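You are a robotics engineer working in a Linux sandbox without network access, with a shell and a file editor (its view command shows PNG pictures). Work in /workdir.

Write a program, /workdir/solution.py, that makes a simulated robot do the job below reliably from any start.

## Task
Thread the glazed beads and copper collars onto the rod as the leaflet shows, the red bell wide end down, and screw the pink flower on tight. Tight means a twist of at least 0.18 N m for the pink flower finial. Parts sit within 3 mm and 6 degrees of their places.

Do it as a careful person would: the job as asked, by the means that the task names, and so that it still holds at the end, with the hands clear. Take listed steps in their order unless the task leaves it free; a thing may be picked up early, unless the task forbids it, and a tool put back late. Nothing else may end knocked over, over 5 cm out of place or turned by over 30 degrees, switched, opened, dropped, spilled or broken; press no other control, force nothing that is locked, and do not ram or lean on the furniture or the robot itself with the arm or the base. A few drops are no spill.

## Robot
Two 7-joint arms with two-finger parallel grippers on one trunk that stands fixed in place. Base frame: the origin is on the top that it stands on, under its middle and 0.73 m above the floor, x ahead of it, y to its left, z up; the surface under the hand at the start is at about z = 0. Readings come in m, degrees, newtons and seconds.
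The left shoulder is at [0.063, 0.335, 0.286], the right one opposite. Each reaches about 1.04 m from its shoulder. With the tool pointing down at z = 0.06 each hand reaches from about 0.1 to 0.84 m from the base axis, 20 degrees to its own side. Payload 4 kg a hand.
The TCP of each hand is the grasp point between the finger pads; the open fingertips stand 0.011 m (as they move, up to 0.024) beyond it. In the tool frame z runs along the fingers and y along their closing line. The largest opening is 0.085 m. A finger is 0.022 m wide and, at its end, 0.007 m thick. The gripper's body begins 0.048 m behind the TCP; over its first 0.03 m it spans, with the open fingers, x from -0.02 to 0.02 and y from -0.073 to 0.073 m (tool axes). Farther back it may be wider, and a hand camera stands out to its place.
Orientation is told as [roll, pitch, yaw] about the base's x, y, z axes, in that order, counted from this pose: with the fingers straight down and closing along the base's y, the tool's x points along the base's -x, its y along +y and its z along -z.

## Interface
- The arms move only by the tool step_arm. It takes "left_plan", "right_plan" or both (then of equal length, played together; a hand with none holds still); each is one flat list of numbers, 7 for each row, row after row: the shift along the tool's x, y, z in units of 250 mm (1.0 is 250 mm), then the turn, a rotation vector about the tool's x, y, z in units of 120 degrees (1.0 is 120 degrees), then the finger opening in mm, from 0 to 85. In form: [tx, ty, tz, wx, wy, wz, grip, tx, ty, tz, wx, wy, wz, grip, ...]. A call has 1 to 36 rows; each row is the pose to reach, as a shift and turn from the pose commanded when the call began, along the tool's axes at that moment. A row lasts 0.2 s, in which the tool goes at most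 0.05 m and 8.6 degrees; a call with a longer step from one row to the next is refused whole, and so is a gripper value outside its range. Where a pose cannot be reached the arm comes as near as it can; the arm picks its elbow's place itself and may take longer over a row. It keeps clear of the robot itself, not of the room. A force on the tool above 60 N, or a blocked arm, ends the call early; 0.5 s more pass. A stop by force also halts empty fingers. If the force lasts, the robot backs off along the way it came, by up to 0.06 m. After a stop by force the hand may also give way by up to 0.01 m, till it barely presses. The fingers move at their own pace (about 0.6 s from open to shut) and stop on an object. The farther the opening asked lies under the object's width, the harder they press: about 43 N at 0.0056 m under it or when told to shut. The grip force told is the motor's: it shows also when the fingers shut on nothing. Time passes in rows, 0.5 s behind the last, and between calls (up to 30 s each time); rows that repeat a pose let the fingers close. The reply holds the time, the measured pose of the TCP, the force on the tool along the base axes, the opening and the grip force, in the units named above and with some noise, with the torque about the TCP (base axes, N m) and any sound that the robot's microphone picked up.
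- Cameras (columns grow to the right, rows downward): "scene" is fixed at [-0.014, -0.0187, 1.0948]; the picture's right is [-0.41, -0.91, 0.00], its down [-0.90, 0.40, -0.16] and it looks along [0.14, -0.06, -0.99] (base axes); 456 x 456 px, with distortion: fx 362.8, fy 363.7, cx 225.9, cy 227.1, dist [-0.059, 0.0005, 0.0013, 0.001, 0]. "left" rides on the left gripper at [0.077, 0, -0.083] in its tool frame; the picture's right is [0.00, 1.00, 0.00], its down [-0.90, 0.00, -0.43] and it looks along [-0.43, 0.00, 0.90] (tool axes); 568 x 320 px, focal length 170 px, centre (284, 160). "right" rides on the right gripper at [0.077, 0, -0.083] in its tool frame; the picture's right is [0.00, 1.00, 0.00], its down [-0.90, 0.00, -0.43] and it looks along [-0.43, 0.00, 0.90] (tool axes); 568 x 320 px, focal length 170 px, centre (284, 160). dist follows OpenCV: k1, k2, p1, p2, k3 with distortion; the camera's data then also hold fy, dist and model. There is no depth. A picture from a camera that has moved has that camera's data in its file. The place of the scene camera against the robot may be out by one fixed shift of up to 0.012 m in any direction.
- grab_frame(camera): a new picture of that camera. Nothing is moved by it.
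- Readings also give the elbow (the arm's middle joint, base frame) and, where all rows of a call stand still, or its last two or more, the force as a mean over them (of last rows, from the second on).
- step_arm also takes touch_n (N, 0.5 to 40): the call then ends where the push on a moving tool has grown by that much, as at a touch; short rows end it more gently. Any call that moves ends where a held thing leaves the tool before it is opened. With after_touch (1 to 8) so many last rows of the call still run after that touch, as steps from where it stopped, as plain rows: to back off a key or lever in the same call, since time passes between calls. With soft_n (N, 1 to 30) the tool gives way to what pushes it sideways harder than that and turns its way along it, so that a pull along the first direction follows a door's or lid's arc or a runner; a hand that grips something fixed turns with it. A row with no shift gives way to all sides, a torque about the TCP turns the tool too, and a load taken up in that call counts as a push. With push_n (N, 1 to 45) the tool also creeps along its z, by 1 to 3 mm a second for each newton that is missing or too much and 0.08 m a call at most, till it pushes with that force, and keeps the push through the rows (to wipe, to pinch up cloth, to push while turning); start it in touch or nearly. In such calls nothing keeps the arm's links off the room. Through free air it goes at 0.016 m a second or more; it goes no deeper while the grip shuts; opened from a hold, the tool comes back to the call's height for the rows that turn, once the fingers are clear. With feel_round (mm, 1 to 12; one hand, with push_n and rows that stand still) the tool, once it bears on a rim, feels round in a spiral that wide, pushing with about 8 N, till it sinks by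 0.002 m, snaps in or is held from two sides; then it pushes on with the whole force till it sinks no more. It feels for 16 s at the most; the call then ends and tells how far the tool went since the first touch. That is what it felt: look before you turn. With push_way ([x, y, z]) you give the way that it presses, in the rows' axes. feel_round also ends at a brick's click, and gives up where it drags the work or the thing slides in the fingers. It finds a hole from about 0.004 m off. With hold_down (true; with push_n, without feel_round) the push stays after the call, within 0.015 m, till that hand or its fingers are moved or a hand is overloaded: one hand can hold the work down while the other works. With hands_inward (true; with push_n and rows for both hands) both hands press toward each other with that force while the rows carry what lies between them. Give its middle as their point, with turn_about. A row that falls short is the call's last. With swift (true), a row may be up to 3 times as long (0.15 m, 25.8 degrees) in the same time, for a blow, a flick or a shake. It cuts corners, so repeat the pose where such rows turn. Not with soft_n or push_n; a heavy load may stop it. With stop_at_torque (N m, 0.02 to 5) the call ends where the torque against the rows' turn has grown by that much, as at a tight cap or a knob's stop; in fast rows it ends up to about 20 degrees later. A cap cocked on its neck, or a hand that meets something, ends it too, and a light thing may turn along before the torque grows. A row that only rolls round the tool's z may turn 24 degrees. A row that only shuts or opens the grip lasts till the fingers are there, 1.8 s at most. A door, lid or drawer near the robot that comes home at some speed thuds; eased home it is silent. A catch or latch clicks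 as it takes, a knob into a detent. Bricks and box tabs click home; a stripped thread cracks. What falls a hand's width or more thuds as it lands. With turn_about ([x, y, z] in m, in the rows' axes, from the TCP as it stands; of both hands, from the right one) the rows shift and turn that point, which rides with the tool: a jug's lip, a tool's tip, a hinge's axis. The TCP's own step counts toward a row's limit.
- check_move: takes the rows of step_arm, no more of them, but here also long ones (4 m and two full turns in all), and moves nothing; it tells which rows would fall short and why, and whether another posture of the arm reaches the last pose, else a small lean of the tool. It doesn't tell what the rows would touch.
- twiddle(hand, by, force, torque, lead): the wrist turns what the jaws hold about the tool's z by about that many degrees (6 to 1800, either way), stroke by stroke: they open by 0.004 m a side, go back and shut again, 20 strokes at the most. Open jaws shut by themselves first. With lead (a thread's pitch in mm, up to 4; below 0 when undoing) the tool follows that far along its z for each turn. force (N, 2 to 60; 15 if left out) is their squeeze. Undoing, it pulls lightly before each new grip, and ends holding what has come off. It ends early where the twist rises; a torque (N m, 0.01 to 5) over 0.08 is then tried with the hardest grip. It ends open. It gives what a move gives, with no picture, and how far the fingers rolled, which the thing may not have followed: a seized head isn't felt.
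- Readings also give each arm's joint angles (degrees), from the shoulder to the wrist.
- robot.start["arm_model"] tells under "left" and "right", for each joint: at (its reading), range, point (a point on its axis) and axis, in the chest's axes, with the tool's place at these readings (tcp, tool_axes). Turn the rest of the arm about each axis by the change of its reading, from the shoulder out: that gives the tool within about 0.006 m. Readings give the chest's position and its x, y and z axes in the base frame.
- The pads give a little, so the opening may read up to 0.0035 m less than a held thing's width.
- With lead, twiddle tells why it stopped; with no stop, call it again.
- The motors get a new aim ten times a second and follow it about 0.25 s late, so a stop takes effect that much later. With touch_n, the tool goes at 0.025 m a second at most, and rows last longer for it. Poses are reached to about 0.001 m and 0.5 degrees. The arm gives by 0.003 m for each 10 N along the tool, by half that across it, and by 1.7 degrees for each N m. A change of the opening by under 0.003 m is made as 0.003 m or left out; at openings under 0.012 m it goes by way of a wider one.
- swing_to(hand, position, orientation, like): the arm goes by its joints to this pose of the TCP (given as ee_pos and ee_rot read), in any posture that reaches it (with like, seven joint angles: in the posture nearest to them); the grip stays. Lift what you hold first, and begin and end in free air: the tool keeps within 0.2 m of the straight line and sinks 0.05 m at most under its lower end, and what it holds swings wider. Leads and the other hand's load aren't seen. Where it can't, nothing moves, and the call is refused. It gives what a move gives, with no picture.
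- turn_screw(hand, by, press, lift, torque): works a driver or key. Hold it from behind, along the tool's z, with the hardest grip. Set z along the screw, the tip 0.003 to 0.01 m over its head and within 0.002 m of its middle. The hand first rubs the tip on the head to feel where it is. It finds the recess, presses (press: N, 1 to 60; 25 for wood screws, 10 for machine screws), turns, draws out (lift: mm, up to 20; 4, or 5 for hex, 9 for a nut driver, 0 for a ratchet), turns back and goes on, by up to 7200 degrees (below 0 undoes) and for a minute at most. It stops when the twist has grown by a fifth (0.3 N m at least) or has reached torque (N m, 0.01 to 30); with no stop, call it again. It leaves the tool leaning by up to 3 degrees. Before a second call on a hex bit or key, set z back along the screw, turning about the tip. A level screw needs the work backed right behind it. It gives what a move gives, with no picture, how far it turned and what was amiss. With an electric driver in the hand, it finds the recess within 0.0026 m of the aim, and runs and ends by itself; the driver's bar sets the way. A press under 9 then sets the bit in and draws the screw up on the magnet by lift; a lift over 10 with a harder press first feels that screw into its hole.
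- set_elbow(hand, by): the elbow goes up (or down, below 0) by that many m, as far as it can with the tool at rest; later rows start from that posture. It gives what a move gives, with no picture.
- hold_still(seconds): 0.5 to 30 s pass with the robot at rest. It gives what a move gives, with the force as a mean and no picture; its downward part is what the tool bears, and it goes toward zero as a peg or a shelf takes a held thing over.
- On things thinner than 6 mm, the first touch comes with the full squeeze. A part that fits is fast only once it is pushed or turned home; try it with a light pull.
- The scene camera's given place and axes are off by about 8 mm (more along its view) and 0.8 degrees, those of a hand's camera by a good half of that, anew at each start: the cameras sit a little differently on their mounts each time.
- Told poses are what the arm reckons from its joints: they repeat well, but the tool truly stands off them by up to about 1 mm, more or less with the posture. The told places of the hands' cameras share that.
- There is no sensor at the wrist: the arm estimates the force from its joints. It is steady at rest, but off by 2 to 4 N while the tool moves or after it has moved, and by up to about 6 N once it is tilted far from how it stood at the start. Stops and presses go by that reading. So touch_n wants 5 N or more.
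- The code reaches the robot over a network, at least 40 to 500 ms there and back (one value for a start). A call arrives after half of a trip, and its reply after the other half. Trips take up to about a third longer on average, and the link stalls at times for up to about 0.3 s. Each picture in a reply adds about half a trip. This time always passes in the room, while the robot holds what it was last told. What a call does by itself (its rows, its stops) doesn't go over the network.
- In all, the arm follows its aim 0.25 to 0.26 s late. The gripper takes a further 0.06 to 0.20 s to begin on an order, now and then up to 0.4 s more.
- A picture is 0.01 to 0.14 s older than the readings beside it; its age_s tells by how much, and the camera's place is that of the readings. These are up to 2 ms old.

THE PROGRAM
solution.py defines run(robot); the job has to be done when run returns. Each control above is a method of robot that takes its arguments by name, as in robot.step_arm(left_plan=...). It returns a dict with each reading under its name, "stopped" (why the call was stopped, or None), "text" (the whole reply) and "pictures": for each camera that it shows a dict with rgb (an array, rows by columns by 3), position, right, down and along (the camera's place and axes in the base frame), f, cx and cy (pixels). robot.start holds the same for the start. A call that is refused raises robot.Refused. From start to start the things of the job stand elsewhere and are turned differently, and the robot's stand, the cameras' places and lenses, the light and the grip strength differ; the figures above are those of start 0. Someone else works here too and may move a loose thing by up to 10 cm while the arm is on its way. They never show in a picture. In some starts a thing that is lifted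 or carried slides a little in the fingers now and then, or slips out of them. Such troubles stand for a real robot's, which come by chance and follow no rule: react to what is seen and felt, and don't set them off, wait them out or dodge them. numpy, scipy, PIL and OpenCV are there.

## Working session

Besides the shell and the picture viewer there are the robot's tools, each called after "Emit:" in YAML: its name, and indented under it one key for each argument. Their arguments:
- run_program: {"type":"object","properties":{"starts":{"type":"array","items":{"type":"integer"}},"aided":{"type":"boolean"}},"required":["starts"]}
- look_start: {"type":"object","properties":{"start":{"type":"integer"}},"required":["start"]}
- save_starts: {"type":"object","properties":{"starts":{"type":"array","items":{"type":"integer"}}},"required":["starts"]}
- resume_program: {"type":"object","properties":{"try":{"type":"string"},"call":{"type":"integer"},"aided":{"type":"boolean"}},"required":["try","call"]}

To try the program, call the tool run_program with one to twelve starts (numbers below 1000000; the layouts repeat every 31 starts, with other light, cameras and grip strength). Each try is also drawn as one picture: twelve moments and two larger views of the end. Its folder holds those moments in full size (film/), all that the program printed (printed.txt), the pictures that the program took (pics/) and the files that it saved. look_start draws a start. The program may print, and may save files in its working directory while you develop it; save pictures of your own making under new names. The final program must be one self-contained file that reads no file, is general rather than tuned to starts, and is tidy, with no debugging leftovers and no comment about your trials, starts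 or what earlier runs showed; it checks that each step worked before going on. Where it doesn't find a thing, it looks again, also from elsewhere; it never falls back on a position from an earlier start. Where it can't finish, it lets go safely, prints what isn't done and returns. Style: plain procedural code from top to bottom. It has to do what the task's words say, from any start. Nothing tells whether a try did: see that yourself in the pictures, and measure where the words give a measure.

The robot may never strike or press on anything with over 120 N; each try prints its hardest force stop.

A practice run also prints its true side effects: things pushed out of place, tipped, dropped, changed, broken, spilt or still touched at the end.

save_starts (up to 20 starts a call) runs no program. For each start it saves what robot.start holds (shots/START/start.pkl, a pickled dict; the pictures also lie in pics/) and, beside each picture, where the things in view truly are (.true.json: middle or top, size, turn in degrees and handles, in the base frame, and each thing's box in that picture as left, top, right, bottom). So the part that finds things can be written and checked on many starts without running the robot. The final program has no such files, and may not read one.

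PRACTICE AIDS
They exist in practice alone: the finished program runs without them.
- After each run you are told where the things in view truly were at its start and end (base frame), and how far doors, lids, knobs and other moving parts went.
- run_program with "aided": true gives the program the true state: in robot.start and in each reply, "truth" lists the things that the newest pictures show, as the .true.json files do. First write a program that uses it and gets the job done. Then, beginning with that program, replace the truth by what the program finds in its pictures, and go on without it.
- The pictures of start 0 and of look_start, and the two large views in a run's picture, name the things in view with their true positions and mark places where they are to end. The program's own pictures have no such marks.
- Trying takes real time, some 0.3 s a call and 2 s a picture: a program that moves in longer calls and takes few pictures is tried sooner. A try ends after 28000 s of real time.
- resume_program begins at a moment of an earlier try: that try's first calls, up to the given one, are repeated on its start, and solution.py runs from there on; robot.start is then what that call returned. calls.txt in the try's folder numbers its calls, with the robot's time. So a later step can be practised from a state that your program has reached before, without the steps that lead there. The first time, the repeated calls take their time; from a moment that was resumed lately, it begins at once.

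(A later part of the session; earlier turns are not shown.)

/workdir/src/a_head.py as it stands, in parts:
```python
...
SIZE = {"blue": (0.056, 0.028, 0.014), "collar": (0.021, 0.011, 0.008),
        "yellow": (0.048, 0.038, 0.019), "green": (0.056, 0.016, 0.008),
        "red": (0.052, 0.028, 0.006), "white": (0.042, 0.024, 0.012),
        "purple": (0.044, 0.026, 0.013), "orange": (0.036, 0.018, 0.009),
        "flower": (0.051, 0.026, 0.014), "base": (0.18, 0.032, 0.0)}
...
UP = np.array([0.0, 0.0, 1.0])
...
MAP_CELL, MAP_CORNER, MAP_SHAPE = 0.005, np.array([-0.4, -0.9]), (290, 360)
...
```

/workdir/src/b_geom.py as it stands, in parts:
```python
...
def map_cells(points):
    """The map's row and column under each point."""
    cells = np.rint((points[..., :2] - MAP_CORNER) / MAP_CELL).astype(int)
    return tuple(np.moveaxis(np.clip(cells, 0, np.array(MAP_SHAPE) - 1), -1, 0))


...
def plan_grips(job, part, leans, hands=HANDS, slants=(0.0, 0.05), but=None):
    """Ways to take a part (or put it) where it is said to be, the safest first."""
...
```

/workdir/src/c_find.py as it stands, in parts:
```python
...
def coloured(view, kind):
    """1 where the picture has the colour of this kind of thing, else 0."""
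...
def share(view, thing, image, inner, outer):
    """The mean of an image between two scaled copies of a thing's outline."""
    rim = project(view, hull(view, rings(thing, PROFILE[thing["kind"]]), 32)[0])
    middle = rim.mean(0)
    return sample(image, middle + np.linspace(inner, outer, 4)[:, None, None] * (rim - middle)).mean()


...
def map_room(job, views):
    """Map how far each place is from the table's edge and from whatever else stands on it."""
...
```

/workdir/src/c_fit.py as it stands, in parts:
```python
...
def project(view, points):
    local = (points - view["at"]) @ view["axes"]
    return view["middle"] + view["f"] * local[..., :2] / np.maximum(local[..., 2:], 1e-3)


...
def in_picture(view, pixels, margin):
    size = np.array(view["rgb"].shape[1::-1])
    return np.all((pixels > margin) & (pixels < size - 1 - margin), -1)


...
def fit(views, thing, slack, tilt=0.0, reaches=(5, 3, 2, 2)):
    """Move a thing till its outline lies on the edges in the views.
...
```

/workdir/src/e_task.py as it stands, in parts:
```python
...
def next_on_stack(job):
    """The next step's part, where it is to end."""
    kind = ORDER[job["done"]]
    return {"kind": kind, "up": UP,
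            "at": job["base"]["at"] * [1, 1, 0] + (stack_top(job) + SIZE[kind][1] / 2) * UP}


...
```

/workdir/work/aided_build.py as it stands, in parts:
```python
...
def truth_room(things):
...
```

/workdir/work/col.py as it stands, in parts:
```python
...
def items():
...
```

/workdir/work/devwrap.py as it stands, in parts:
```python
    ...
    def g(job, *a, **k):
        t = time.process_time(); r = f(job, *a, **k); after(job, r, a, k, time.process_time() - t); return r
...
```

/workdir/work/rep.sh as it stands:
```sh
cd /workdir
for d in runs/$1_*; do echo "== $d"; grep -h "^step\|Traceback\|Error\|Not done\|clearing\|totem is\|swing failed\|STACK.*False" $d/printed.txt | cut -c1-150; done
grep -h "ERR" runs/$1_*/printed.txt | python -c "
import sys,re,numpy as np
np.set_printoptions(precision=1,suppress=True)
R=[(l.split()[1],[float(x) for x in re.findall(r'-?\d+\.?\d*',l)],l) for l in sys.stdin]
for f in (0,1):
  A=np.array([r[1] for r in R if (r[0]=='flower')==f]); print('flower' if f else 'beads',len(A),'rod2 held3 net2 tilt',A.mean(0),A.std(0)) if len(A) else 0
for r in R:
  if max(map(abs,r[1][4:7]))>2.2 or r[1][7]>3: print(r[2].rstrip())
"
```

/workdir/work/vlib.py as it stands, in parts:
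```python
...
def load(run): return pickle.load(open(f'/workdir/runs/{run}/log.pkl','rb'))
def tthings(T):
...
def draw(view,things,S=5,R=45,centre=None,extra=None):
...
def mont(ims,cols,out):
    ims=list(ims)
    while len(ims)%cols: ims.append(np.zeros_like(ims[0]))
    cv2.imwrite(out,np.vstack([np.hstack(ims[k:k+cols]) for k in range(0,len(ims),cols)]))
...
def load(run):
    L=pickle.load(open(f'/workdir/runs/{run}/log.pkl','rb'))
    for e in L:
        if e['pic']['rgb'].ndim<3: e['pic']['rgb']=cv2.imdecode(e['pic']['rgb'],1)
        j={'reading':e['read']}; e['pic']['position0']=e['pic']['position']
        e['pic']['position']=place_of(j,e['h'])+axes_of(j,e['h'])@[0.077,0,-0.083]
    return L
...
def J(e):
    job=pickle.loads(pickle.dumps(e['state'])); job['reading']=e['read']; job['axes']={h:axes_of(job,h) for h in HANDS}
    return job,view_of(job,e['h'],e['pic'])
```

```bash
cd /workdir; sed -i 's/swing failed\\|STACK.\*False/XXX/' work/rep.sh; sh work/rep.sh 016 | uniq -c | cut -c5-
```

```text
  1 == runs/016_start10
  1 step 6, red: it is not where it was seen
  1 step 11, flower: it does not come tight on the beads
  5 step 11, flower: it is not to be seen
  1 Not done: flower
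  1 == runs/016_start12
  1 step 1, blue: it is not in the fingers
  1 step 4, green: it is not in the fingers
  1 The totem is built and the flower is tight.
  1 == runs/016_start13
  1 step 1, blue: it is not where it was seen
  1 The totem is built and the flower is tight.
  1 == runs/016_start14
  1 step 1, blue: it is not in the fingers
  1 The totem is built and the flower is tight.
  1 == runs/016_start15
  1 step 3, yellow: it is not in the fingers
  5 step 3, yellow: no clear way for a hand
  1 Not done: yellow, green, collar, red, white, collar, purple, orange, flower
  1 == runs/016_start17
  1 step 5, collar: it is not in the fingers
  1 step 5, collar: its hole does not find the rod
  1 step 6, red: it is not in the fingers
  1 step 6, red: it does not show at its place
  1 step 6, red: it is not to be seen
  1 step 11, flower: its hole does not find the rod
  1 step 11, flower: it does not come tight on the beads
  1 step 11, flower: its hole does not find the rod
  1 step 11, flower: it does not come tight on the beads
  1 step 11, flower: it is not to be seen
  1 step 11, flower: it does not come tight on the beads
  1 Not done: flower
  1 == runs/016_start4
  1 step 5, collar: it is not in the fingers
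  1 The totem is built and the flower is tight.
  1 == runs/016_start5
  2 step 4, green: it is not in the fingers
  1 The totem is built and the flower is tight.
  1 == runs/016_start6
  1 step 4, green: it is not in the fingers
  1 The totem is built and the flower is tight.
  1 == runs/016_start7
  1 The totem is built and the flower is tight.
  1 == runs/016_start8
  1 The totem is built and the flower is tight.
  1 == runs/016_start9
  1 The totem is built and the flower is tight.
  1 beads 113 rod2 held3 net2 tilt [-0.8 -0.  -0.1 -0.  -0.2 -0.7 -0.   2. ] [ 0.7  0.3  1.1  0.4  1.1  1.3  0.4 11.8]
  1 flower 15 rod2 held3 net2 tilt [-0.2 -0.3 -0.2  0.   0.1  0.  -0.3 24.5] [ 0.7  0.3  1.4  0.3  0.4  1.5  0.4 60.8]
  1    ERR white right rod [-1.6 -0. ] held [-3.6 -0.1 -4.3] net [2.1 0.1] tilt 10
  1    ERR collar right rod [-1.8  0.1] held [ 0.5  0.3 -0.5] net [-2.3 -0.2] tilt 0
  1    ERR collar right rod [-1.  -0.1] held [ 1.4  0.1 -0.8] net [-2.4 -0.2] tilt 0
  1    ERR collar right rod [-1.7 -0.2] held [ 1.6 -0.1 -0.3] net [-3.3 -0.1] tilt 0
  1    ERR purple right rod [-1.  -0.2] held [1.5 0.4 0. ] net [-2.5 -0.6] tilt 0
  1    ERR collar right rod [-2.  -0.5] held [ 1.  -0.5 -0.7] net [-3.  0.] tilt 0
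  1    ERR yellow left rod [-2.1  0.7] held [ 0.6  0.9 -0.4] net [-2.7 -0.1] tilt 0
  1    ERR collar right rod [-2. -0.] held [ 0.8 -0.2 -0.5] net [-2.9  0.2] tilt 0
  1    ERR red right rod [-1.2 -0.1] held [ 1.6 -0.4  0.2] net [-2.8  0.3] tilt 0
  1    ERR collar right rod [-2.3 -0.3] held [ 1.1 -0.  -0.2] net [-3.3 -0.3] tilt 0
  1    ERR purple left rod [-1.1 -0.2] held [ 1.6 -0.5  0.2] net [-2.7  0.2] tilt 0
  1    ERR collar right rod [-1.  -0.1] held [-1.8  0.1 -1.2] net [ 0.9 -0.1] tilt 90
  1    ERR collar right rod [-1.1 -0.1] held [-6.4  0.4 -4.7] net [ 5.4 -0.5] tilt 89
  1    ERR flower right rod [-0.6 -0.3] held [ 2.2 -0.5 -0.3] net [-2.8  0.2] tilt 180
  1    ERR flower right rod [-0.3 -0.1] held [ 2.  -0.  -0.1] net [-2.4 -0. ] tilt 179
  1    ERR flower right rod [-0.2 -0.2] held [-4.1  0.5 -0.1] net [ 3.9 -0.7] tilt 2
  1    ERR purple right rod [-1.4 -0.3] held [-0.8 -0.3 -0.6] net [-0.6  0. ] tilt 4
  1    ERR yellow left rod [-0.9  0.4] held [1.5 0.1 0.2] net [-2.4  0.3] tilt 0
  1    ERR white right rod [-0.9 -0.2] held [-0.5  0.1  8.8] net [-0.4 -0.3] tilt 2
  1    ERR yellow right rod [-2.1 -0.1] held [ 0.8 -0.6  0.2] net [-2.9  0.5] tilt 0
  1    ERR red right rod [-1.5  0. ] held [ 1.3  0.1 -0.4] net [-2.8 -0.1] tilt 0
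  1    ERR collar left rod [ 1.1 -1. ] held [-1.9 -0.4 -0. ] net [ 3.  -0.5] tilt 0
```

```bash
cd /workdir; cat > work/pp.sh <<'E'
# pp.sh run pattern before after
grep -v "^\.\.\.\|swing failed\| find_tip \| enter |\| put_on |" /workdir/runs/$1/printed.txt | sed -E 's/\[ *-?[0-9]+( +-?[0-9]+){6}\]//; s/stopped in row [0-9]+ \((left|right) hand\): //; s/the force on the tool changed.*/TOUCH/' | grep -m${5:-1} -B$3 -A$4 "$2" | cut -c1-${6:-170}
E
sh work/pp.sh 016_start10 "does not come tight" 16 3; echo; sh work/pp.sh 016_start17 "step 5, collar: it is not in" 7 24
```

```text
645   short of [ 0.3065 -0.0919  0.2482] {'touch_n': 7} foot 0.2250 top 0.2250 | r [0.3057, -0.0916, 0.2522] [-0.8, 3.5, 4.7] 0.0351  TOUCH
STACK orange True ([0.31, -0.096, 0.234], 0)
664 over az 140 lean 0 gap 0.004 cost 2.9 | l [0.4392, 0.3187, 0.3597] [-0.1, 1.8, 0.0] 0.0601   
667 pic 83 take | l [0.4386, 0.3185, 0.0977] [-0.5, 0.4, 0.2] 0.0667   
674 pic 84 take | l [0.4398, 0.3182, 0.0228] [0.2, 0.7, -0.2] 0.0503   
   held slid -0.3 match 0.55
682 over az 0 lean 0 gap 0.115 cost 0.0 | l [0.3098, -0.0948, 0.3595] [0.1, 2.1, 0.7] 0.0503   
   held slid 0.9 match 0.60
   ERR flower left rod [-0.5 -0. ] held [-0.6  0.   0.6] net [ 0.1 -0. ] tilt 1
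690   short of [ 0.3096 -0.095   0.2688] {'touch_n': 7} foot 0.2504 top 0.2430 | l [0.31, -0.0949, 0.2732] [-1.0, 0.5, 1.8] 0.0503  TOUCH
   held slid 0.4 match 0.62
755 twiddle 980.0 [-0.23, -0.1, -0.18] | l [0.3105, -0.0953, 0.2703] [-0.8, 1.1, -0.2] 0.0741   
815 twiddle 720.0 [-0.11, 0.03, -0.12] | l [0.3107, -0.0953, 0.269] [0.3, 1.2, -0.1] 0.0741   
871 twiddle 499.0 [0.07, -0.16, -0.22] | l [0.311, -0.0954, 0.2687] [-1.2, 0.8, -1.0] 0.0741  it turns too hard, or the strokes slip, at about 0.34 N m 
888 twiddle 41.0 [-0.13, -0.02, -0.24] | l [0.3108, -0.095, 0.2693] [-0.7, 1.8, -1.6] 0.0745  the twist at the wrist rose to the torque asked for 
900 twiddle 1.0 [-0.2, -0.01, -0.16] | l [0.311, -0.0952, 0.2694] [-0.9, 2.0, -0.6] 0.0706  the twist at the wrist rose to the torque asked for 
step 11, flower: it does not come tight on the beads
SURVEY 1053 cpu 2 pic 109 base [ 0.3096 -0.094 ] []
1068 over az 40 lean 35 gap 0.062 cost 0.5 | l [0.3529, -0.0576, 0.3602] [1.4, 1.9, -1.3] 0.085   
1069 pic 109 view_stack | l [0.3534, -0.0566, 0.343] [1.0, 2.0, -0.3] 0.085   

   ERR green right rod [-1.2  0. ] held [-1.3  0.   0.1] net [0.1 0. ] tilt 1
277   short of [ 0.2588 -0.1425  0.1294] {'touch_n': 7} foot 0.1090 top 0.1090 | r [0.2586, -0.1425, 0.1334] [-1.3, -2.2, 0.6] 0.0544  TOUCH
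STACK green True ([0.261, -0.145, 0.117], 0)
290 over az 260 lean 35 gap 0.051 cost 0.8 | r [0.0432, -0.4703, 0.3599] [-0.2, -2.1, -1.9] 0.0728   
292 pic 35 take | r [0.0435, -0.47, 0.1029] [-0.2, -1.7, 1.8] 0.0364   
298 pic 36 take | r [0.0434, -0.4704, 0.028] [-2.2, -3.2, 0.3] 0.0208   
   held slid 0.1 match 0.97
step 5, collar: it is not in the fingers
SURVEY 390 cpu 3 pic 47 base [ 0.2596 -0.1449] [('collar', 0.15, -0.293, 0.005), ('collar', 0.099, -0.477, 0.006), ('flower', 0.307, 0.154, 0.013), ('orange', 0.283, -0.3
399 over az 50 lean 35 gap 0.022 cost 0.5 | l [0.2956, -0.1016, 0.36] [2.2, 0.8, 1.0] 0.0852   
400 pic 47 view_stack | l [0.297, -0.101, 0.2276] [0.7, 1.6, 0.3] 0.0852   
STACK collar False ([0.26, -0.146, 0.066], 0)
409 over az 310 lean 35 gap 0.061 cost 0.6 | r [0.1037, -0.4822, 0.3594] [-1.7, -2.6, -0.3] 0.0852   
411 pic 48 take | r [0.1033, -0.4819, 0.1033] [-3.7, 0.2, 0.0] 0.0368   
418 pic 49 take | r [0.1015, -0.481, 0.0284] [-0.6, -3.5, 0.8] 0.0224   
   held slid 2.0 match 0.35
429 over az 130 lean 35 gap 0.113 cost 0.5 | r [0.223, -0.101, 0.3598] [-1.2, -1.6, -1.1] 0.0224   
   held slid 3.1 match 0.50
   ERR collar right rod [-1.  -0.1] held [-1.8  0.1 -1.2] net [ 0.9 -0.1] tilt 90
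436   short of [ 0.2558 -0.1401  0.2713] {'touch_n': 7} foot 0.2586 top 0.1250 | r [0.2556, -0.14, 0.2839] [0.7, -2.3, 0.1] 0.0224  TOUCH
   held slid 0.6 match 0.44
439   short of [ 0.2539 -0.1378  0.2713] {'touch_n': 7} foot 0.2583 top 0.1250 | r [0.2541, -0.1375, 0.2836] [-0.7, 0.1, -0.3] 0.0224  TOUCH
   held slid 0.9 match 0.45
442   short of [ 0.2577 -0.1424  0.2713] {'touch_n': 7} foot 0.2584 top 0.1250 | r [0.258, -0.1414, 0.2837] [0.7, -0.6, 0.7] 0.0224  TOUCH
   held slid 1.0 match 0.45
445   short of [ 0.2528 -0.1406  0.2713] {'touch_n': 7} foot 0.2580 top 0.1250 | r [0.2528, -0.1409, 0.2833] [1.4, -0.6, 0.9] 0.0224  TOUCH
   held slid 1.0 match 0.45
448   short of [ 0.2588 -0.1396  0.2713] {'touch_n': 7} foot 0.2580 top 0.1250 | r [0.2586, -0.1396, 0.2833] [-1.3, 0.2, -0.3] 0.0224  TOUCH
   held slid 1.1 match 0.44
451   short of [ 0.2548 -0.1429  0.2713] {'touch_n': 7} foot 0.2577 top 0.1250 | r [0.2549, -0.143, 0.283] [0.1, -1.7, 0.0] 0.0224  TOUCH
   held slid 1.2 match 0.42
454   short of [ 0.2568 -0.1373  0.2713] {'touch_n': 7} foot 0.2571 top 0.1250 | r [0.2574, -0.1372, 0.2824] [1.2, -2.1, -0.1] 0.0224  TOUCH
```

```bash
cd /workdir; sh work/pp.sh 016_start17 "step 5, collar: its hole" 0 120 | grep -v "held slid\|short of.*foot 0.25[5-9].*top 0.1250\|  ERR" | cut -c1-150 | head -52; grep -A1 "heard\|thud\|click" runs/016_*/printed.txt | head -5; grep -h twiddle runs/016_*/printed.txt | grep -v "rose to" | grep -i "hard\|slip" | cut -c1-50,110-; python - <<'E'
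exec(open('/workdir/work/vlib.py').read())
L=load('016_start17'); print({k:v for k,v in L[49]['read'].items() if 'left' not in k and 'right' not in k})
E
```

```text
step 5, collar: its hole does not find the rod
SURVEY 535 cpu 2 pic 77 base [ 0.2592 -0.1451] [('collar', 0.15, -0.293, 0.006), ('flower', 0.307, 0.154, 0.013), ('orange', 0.282, -0.313, 0.009), ('
542 over az 260 lean 35 gap 0.022 cost 0.0 | r [0.4386, -0.1866, 0.3602] [-0.1, -3.7, -1.1] 0.0224   
547   short of [ 0.4387 -0.1873  0.0124] {'touch_n': 7} foot 0.0098 top 0.1250 | r [0.4382, -0.1874, 0.0262] [-0.7, -2.9, 2.2] 0.0224  TOUCH
562 over az 50 lean 35 gap 0.022 cost 0.5 | l [0.2957, -0.1017, 0.36] [1.8, 0.9, 1.3] 0.0852   
564 pic 77 view_stack | l [0.2957, -0.1014, 0.2283] [1.5, 2.1, 0.8] 0.0852   
STACK collar False ([0.26, -0.146, 0.066], 0)
576 over az 260 lean 35 gap 0.022 cost 0.0 | r [0.4387, -0.1869, 0.3594] [0.5, -2.0, -0.6] 0.0372   
578 pic 78 take | r [0.4381, -0.1875, 0.1034] [-0.8, -2.3, -1.3] 0.0372   
584 pic 79 take | r [0.4412, -0.1816, 0.0279] [-0.9, -2.5, -0.6] 0.0228   
595 over az 130 lean 35 gap 0.113 cost 0.5 | r [0.2224, -0.1011, 0.3602] [-1.5, -0.6, 0.7] 0.0204   
605   short of [ 0.2544 -0.1385  0.2739] {'touch_n': 7} foot 0.2545 top 0.1250 | r [0.2544, -0.1382, 0.2824] [0.7, -3.0, 1.1] 0.0204  TOUCH
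629   short of [ 0.2517 -0.1396  0.1449] {'touch_n': 7} foot 0.1279 top 0.1250 | r [0.2511, -0.1385, 0.1518] [-1.9, -0.7, 0.9] 0.0204  TOUCH
629 pic 90 slide_home | r [0.2511, -0.1385, 0.1518] [-1.9, -0.7, 0.9] 0.0204  TOUCH
STACK collar True ([0.251, -0.138, 0.135], 90)
637 over az 60 lean 35 gap 0.021 cost 0.0 | r [0.2973, -0.3881, 0.3599] [-1.1, -2.5, -0.1] 0.0372   
639 pic 92 take | r [0.2971, -0.3875, 0.0996] [-1.1, -3.3, 1.5] 0.0684   
646 pic 93 take | r [0.2982, -0.3875, 0.0251] [-0.9, -0.8, 1.7] 0.0512   
647   short of [ 0.2974 -0.388   0.36  ] {'pace': 0.03} foot 0.1479 top 0.1360 | r [0.298, -0.388, 0.173] [-1.9, -2.0, 1.1] 0.0404  the held thing lef
step 6, red: it is not in the fingers
SURVEY 722 cpu 3 pic 104 base [ 0.2597 -0.1448] [('collar', 0.151, -0.293, 0.005), ('flower', 0.307, 0.154, 0.013), ('orange', 0.283, -0.313, 0.009), 
731 over az 40 lean 35 gap 0.023 cost 0.5 | l [0.3014, -0.1107, 0.3601] [0.6, 1.5, 1.8] 0.0852   
732 pic 104 view_stack | l [0.3011, -0.1096, 0.2357] [1.8, 0.9, 0.5] 0.0852   
STACK red False ([0.291, -0.389, 0.014], 0)
744 over az 60 lean 35 gap 0.021 cost 0.1 | r [0.2923, -0.3846, 0.3598] [0.5, -3.0, -0.2] 0.0852   
746 pic 105 take | r [0.2919, -0.3851, 0.1003] [-0.5, -3.4, 1.1] 0.0684   
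754 pic 106 take | r [0.2939, -0.3852, 0.0259] [0.9, -1.9, 1.9] 0.0504   
761 over az 130 lean 35 gap 0.120 cost 0.5 | r [0.2246, -0.1035, 0.36] [-0.1, -3.2, -0.3] 0.0504   
769   short of [ 0.2584 -0.1429  0.1579] {'touch_n': 7} foot 0.2381 top 0.1360 | r [0.2575, -0.142, 0.264] [-2.4, -1.7, -0.9] 0.0504  TOUCH
769 pic 110 slide_home | r [0.2575, -0.142, 0.264] [-2.4, -1.7, -0.9] 0.0504  TOUCH
775   short of [ 0.2566 -0.1435  0.1579] {'touch_n': 12} foot 0.1452 top 0.1360 | r [0.2569, -0.1419, 0.1711] [0.3, -1.7, 1.2] 0.0504  TOUCH
775 pic 111 slide_home | r [0.2569, -0.1419, 0.1711] [0.3, -1.7, 1.2] 0.0504  TOUCH
777   short of [ 0.2568 -0.1418  0.1579] {'touch_n': 15} foot 0.1453 top 0.1360 | r [0.2568, -0.141, 0.1712] [-1.1, -0.1, -1.2] 0.0504  TOUCH
777 pic 112 slide_home | r [0.2568, -0.141, 0.1712] [-1.1, -0.1, -1.2] 0.0504  TOUCH
779   short of [ 0.2566 -0.141   0.1579] {'touch_n': 15} foot 0.1441 top 0.1360 | r [0.2565, -0.1411, 0.17] [1.4, -2.5, 1.2] 0.0504  TOUCH
779 pic 113 slide_home | r [0.2565, -0.1411, 0.17] [1.4, -2.5, 1.2] 0.0504  TOUCH
781   short of [ 0.2565 -0.1412  0.1579] {'touch_n': 15} foot 0.1441 top 0.1360 | r [0.2565, -0.1411, 0.17] [0.7, -2.7, 1.3] 0.0504  TOUCH
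781 pic 114 slide_home | r [0.2565, -0.1411, 0.17] [0.7, -2.7, 1.3] 0.0504  TOUCH
STACK red False ([0.26, -0.145, 0.159], 4)
step 6, red: it does not show at its place
SURVEY 938 cpu 8 pic 136 base [ 0.2597 -0.1451] [('collar', 0.151, -0.293, 0.005), ('flower', 0.307, 0.154, 0.013), ('orange', 0.283, -0.313, 0.009), 
956 over az 30 lean 35 gap 0.022 cost 0.5 | l [0.3065, -0.1181, 0.3597] [2.0, 2.0, 1.6] 0.0852   
958 pic 136 view_stack | l [0.3067, -0.118, 0.2366] [1.9, 1.2, 1.4] 0.0852   
STACK red False ([0.26, -0.145, 0.159], 4)
step 6, red: it is not to be seen
SURVEY 1099 cpu 8 pic 157 base [ 0.2596 -0.145 ] [('collar', 0.151, -0.293, 0.005), ('flower', 0.307, 0.154, 0.013), ('orange', 0.283, -0.313, 0.009),
1118 over az 40 lean 35 gap 0.023 cost 0.5 | l [0.3006, -0.1106, 0.3601] [2.2, 0.8, 0.4] 0.0852   
1119 pic 157 view_stack | l [0.3022, -0.1094, 0.2359] [1.3, 1.0, 1.5] 0.0852   
STACK red True ([0.26, -0.145, 0.159], 4)
1123 over az 70 lean 35 gap 0.013 cost 0.5 | l [0.3042, -0.0032, 0.3606] [2.1, -0.4, -0.2] 0.0852   
1125 pic 158 take | l [0.304, -0.0038, 0.1007] [1.2, -0.3, 1.6] 0.0584   
1131 pic 159 take | l [0.3048, -0.0042, 0.0264] [0.4, 1.0, 2.2] 0.0416   
runs/016_start17/printed.txt:305   swing failed [ 0.223  -0.1013  0.36  ] | r [0.1095, -0.4827, 0.3549] [-2.8, -0.6, 0.6] 0.0092 [-64   5   0 102   4 106   7] stopped (right hand): the held thing left the tool; the commanded pose thud
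runs/016_start17/printed.txt-step 5, collar: it is not in the fingers
--
runs/016_start17/printed.txt:1780 twiddle 360.0 [0.38, 0.18, 0.16] | r [0.2565, -0.1456, 0.2983] [0.4, -1.7, 0.1] 0.0 [ 21  -3 -20 111   0  72  27] the grip shut on nothing thud
runs/016_start17/printed.txt-1783 twiddle 0.0 [0.39, 0.21, 0.16] | r [0.2565, -0.1456, 0.2983] [0.4, -1.7, 0.1] 0.0 [ 21  -3 -20 111   0  72  27] the jaws are shut, and hold nothing 
871 twiddle 499.0 [0.07, -0.16, -0.22] | l [0.311,  28  80 135] it turns too hard, or the strokes slip, at about 0.34 N m 
941 twiddle 649.0 [0.15, 0.1, 0.0] | r [0.3105, -01  65 -95] it turns too hard, or the strokes slip, at about 0.41 N m 
{'stopped': None, 'clock': 418.5, 'chest position': [0.0001, -0.0001, 0.2858], 'chest axes': [[1.0, 0.0, 0.0], [0.0, 1.0, 0.0], [0.0, 0.0, 1.0]]}
```

```bash
cd /workdir; for d in runs/014_* runs/016_*; do grep -B1 -A4 "not in the fingers\|not where" $d/printed.txt | grep "left the tool\|^step\|STACK" | sed -E 's/\[ *-?[0-9]+( +-?[0-9]+){6}\]//; s/.*\| [lr] (\[[^]]*\]).*left the tool.*/SLIP \1/' | tr '\n' ' ' | sed "s#^#${d:5} #; s/it is not//g"; echo; done | grep .; grep -h "held slid" runs/01[46]_*/printed.txt | awk '{if($3<-2.5||$3>2.5) printf "%s ",$3}' | cut -c1-600; cat > work/q.py <<'E'
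exec(open('/workdir/work/vlib.py').read())
L=load('016_start17'); ims=[]
for i in (48,49,52,78,79,91,106,115):
    job,v=J(L[i]); k=L[i]['kind']; t=min([t for t in tthings(L[i]['truth']) if t['kind']==k],key=lambda t:np.linalg.norm(t['at']-v['tcp'])); ims.append(draw(v,[],S=4,R=40,centre=project(v,t['at']),extra='%d %s %s'%(i,L[i]['tag'],t['tilt'])))
for i in range(37,47):
    job,v=J(L[i]); c=np.array([0.099,-0.477,0.01])
    if in_picture(v,project(v,c),10) and len(ims)<12 and share(v,dict(kind='collar',at=c,up=UP),coloured(v,'collar'),0.1,0.8)>0.2: ims.append(draw(v,[],S=8,R=20,centre=project(v,c),extra='%d'%i))
mont(ims,4,'/workdir/work/a.png')
E
python work/q.py
```

```text
014_start11 step 1, blue:  in the fingers STACK blue False ([0.514, 0.123, 0.014], 0) 
016_start10 step 6, red:  where it was seen STACK red False ([0.354, -0.227, 0.014], 0) 
016_start12 step 1, blue:  in the fingers STACK blue False ([0.16, 0.064, 0.014], 0) SLIP [0.38, 0.2593, 0.1284] step 4, green:  in the fingers STACK green False ([0.394, 0.253, 0.008], 0) 
016_start13 step 1, blue:  where it was seen STACK blue False ([0.078, -0.054, 0.014], 0) 
016_start14 step 1, blue:  in the fingers STACK blue False ([0.123, 0.074, 0.014], 0) 
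016_start15 step 3, yellow:  in the fingers STACK yellow False ([0.441, -0.045, 0.019], 0) 
016_start17 SLIP [0.1095, -0.4827, 0.3549] step 5, collar:  in the fingers STACK collar False ([0.26, -0.146, 0.066], 0) SLIP [0.298, -0.388, 0.173] step 6, red:  in the fingers STACK red False ([0.291, -0.389, 0.014], 0) 
016_start4 step 5, collar:  in the fingers STACK collar False ([0.293, 0.138, 0.066], 0) 
016_start5 step 4, green:  in the fingers STACK green False ([0.29, 0.089, 0.008], 0) SLIP [0.2936, 0.093, 0.1213] step 4, green:  in the fingers STACK green False ([0.294, 0.087, 0.008], 0) 
016_start6 step 4, green:  in the fingers STACK green False ([0.433, 0.059, 0.008], 0) 
-3.4 -8.3 -13.2 4.4 -3.4 -5.0 -2.9 3.1 2.8 3.9 -3.7 4.2 3.4 -3.2 3.9 -2.9 -5.1 -3.0 -3.0 -8.3 -3.1 4.7 4.2 -13.0 
```

View /workdir/work/a.png

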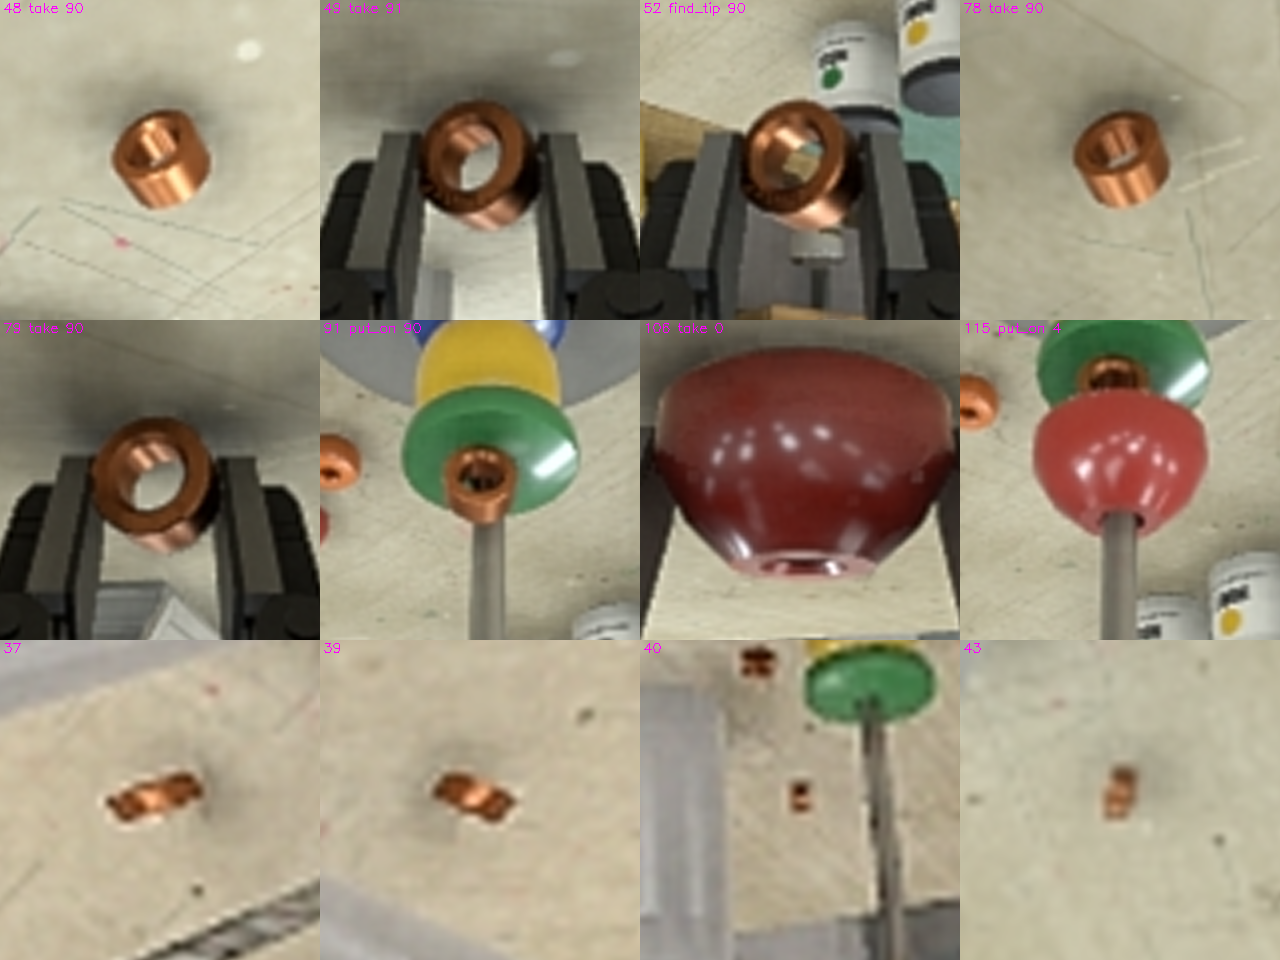

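```bash
cd /workdir; cat > work/q.py <<'E'
exec(open('/workdir/work/vlib.py').read())
L=load('016_start15'); i=[k for k,e in enumerate(L) if e['tag']=='view_stack'][0]
job,_=J(L[i]); views=[J(e)[1] for e in L[i-10:i]]; map_room(job,views)
TT=[o for e in L for o in e['truth']]
part=[p for p in job['parts'] if p['kind']=='yellow'][0]; print(part['at'])
for name,room in (('map',job['room']),('truth',truth_room(TT))):
    job['room']=room
    print(name,[(g['hand'][0],g['azimuth'],g['lean'],round(g['gap'],3),round(g['cost'],1)) for g in plan_grips(job,part,(-35,-20,0,20,35,42))[:6]])
    if name=='map':
        im=np.zeros(MAP_SHAPE+(3,),np.uint8); im[job['edge']>0]=(60,90,0); im[job['room']<0,2]=200
        tr=truth_room(TT)<0; im[tr^ndimage.binary_erosion(tr)]=(255,255,0)
        for t in job['parts']+[job['base']]: c=map_cells(t['at']); cv2.circle(im,(int(c[1]),int(c[0])),int(SIZE[t['kind']][0]/0.01),(255,255,255),1)
A=cv2.resize(im[::-1,::-1][40:240,80:280],(640,640),interpolation=0)
L=load('016_start17'); ims=[]
for i,e in enumerate(L):
    if e['kind']=='flower' and e['tag']=='take':
        job,v=J(e); t=[t for t in tthings(e['truth']) if t['kind']=='flower']
        if t and (t[0]['tilt']>5 or not ims) and len(ims)<4: ims.append(draw(v,[],S=4,R=40,centre=project(v,t[0]['at']),extra='%d %s %.3f'%(i,t[0]['tilt'],t[0]['at'][2])))
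cv2.imwrite('/workdir/work/a.png',np.hstack([A,np.vstack([np.hstack(ims[:2]),np.hstack(ims[2:])])]))
for d in sorted(glob.glob('/workdir/runs/01[46]_*')):
  for e in load(os.path.basename(d)):
    if e['tag'] in('put_on','view_stack'):
        job,v=J(e); p=next_on_stack(job); s=fit([v],p,(0.002,0.002,0.004)); c=share(v,s,coloured(v,p['kind']),0.4,0.85)
        t=[t for t in tthings(e['truth']) if t['kind']==p['kind'] and np.linalg.norm(t['at']-p['at'])<0.005]
        dd=1000*(s['at']-p['at'])
        if (t and (s['match']<0.55 or np.linalg.norm(dd)>3 or p['kind']=='flower')) or (not t and s['match']>0.33): print(d[-7:],p['kind'],bool(t),'%.2f %.2f'%(s['match'],c),dd.round(1))
E
python work/q.py
```

```text
[ 0.44 -0.05  0.02]
map []
truth []
_start1 flower True 0.80 0.80 [ 0.3 -0.4 -0.2]
start11 flower True 0.74 0.80 [0.1 1.5 0.2]
start25 flower True 0.89 0.82 [ 0.6 -0.3  0.1]
_start3 flower True 0.78 0.81 [ 0.5  1.3 -1.2]
start10 flower True 0.69 0.82 [ 0.7 -0.2  0. ]
start10 flower True 0.72 0.81 [ 0.6 -0.4 -0. ]
start10 flower True 0.75 0.81 [ 0.4 -0.3  0.2]
start10 flower True 0.73 0.81 [ 0.6  0.1 -0.1]
start10 flower True 0.73 0.81 [ 0.8 -0.1  0.8]
start12 flower True 0.81 0.81 [ 0.2 -0.1  0.1]
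start13 flower True 0.76 0.80 [-0.4  1.9 -0.9]
start14 flower True 0.81 0.80 [ 0.6  0.3 -0. ]
start17 collar False 0.34 0.00 [ 0.1 -0.4  1.4]
start17 collar False 0.41 0.00 [-0.2  0.1  1.5]
start17 collar False 0.75 0.97 [-2.  -0.5 -0.4]
start17 red False 0.65 0.94 [-0.3  0.3  7.7]
start17 red False 0.34 0.93 [-0.1 -1.3  3.3]
start17 white False 0.44 0.45 [-0.3  0.1 -3.3]
start17 collar False 0.44 0.43 [ 0.5  0.6 -2.8]
start17 purple False 0.51 0.89 [-0.2 -0.4  3.2]
start17 orange False 0.43 0.75 [ 0.8 -1.1  4.2]
start17 flower False 0.35 0.00 [-0.7  0.1  1.8]
start17 flower False 0.38 0.00 [-0.8  0.2  2.5]
start17 flower False 0.38 0.00 [-2.   2.   1.3]
_start4 flower True 0.75 0.80 [ 0.3  0.  -0.1]
_start5 flower True 0.78 0.80 [-0.1  0.1  0.6]
_start6 flower True 0.61 0.81 [ 0.9  1.2 -2. ]
_start7 flower True 0.88 0.81 [-0.1  1.3  0.3]
_start8 flower True 0.78 0.82 [ 1.  -0.7  0.4]
_start9 flower True 0.73 0.79 [-0.3  1.6 -0.4]
```

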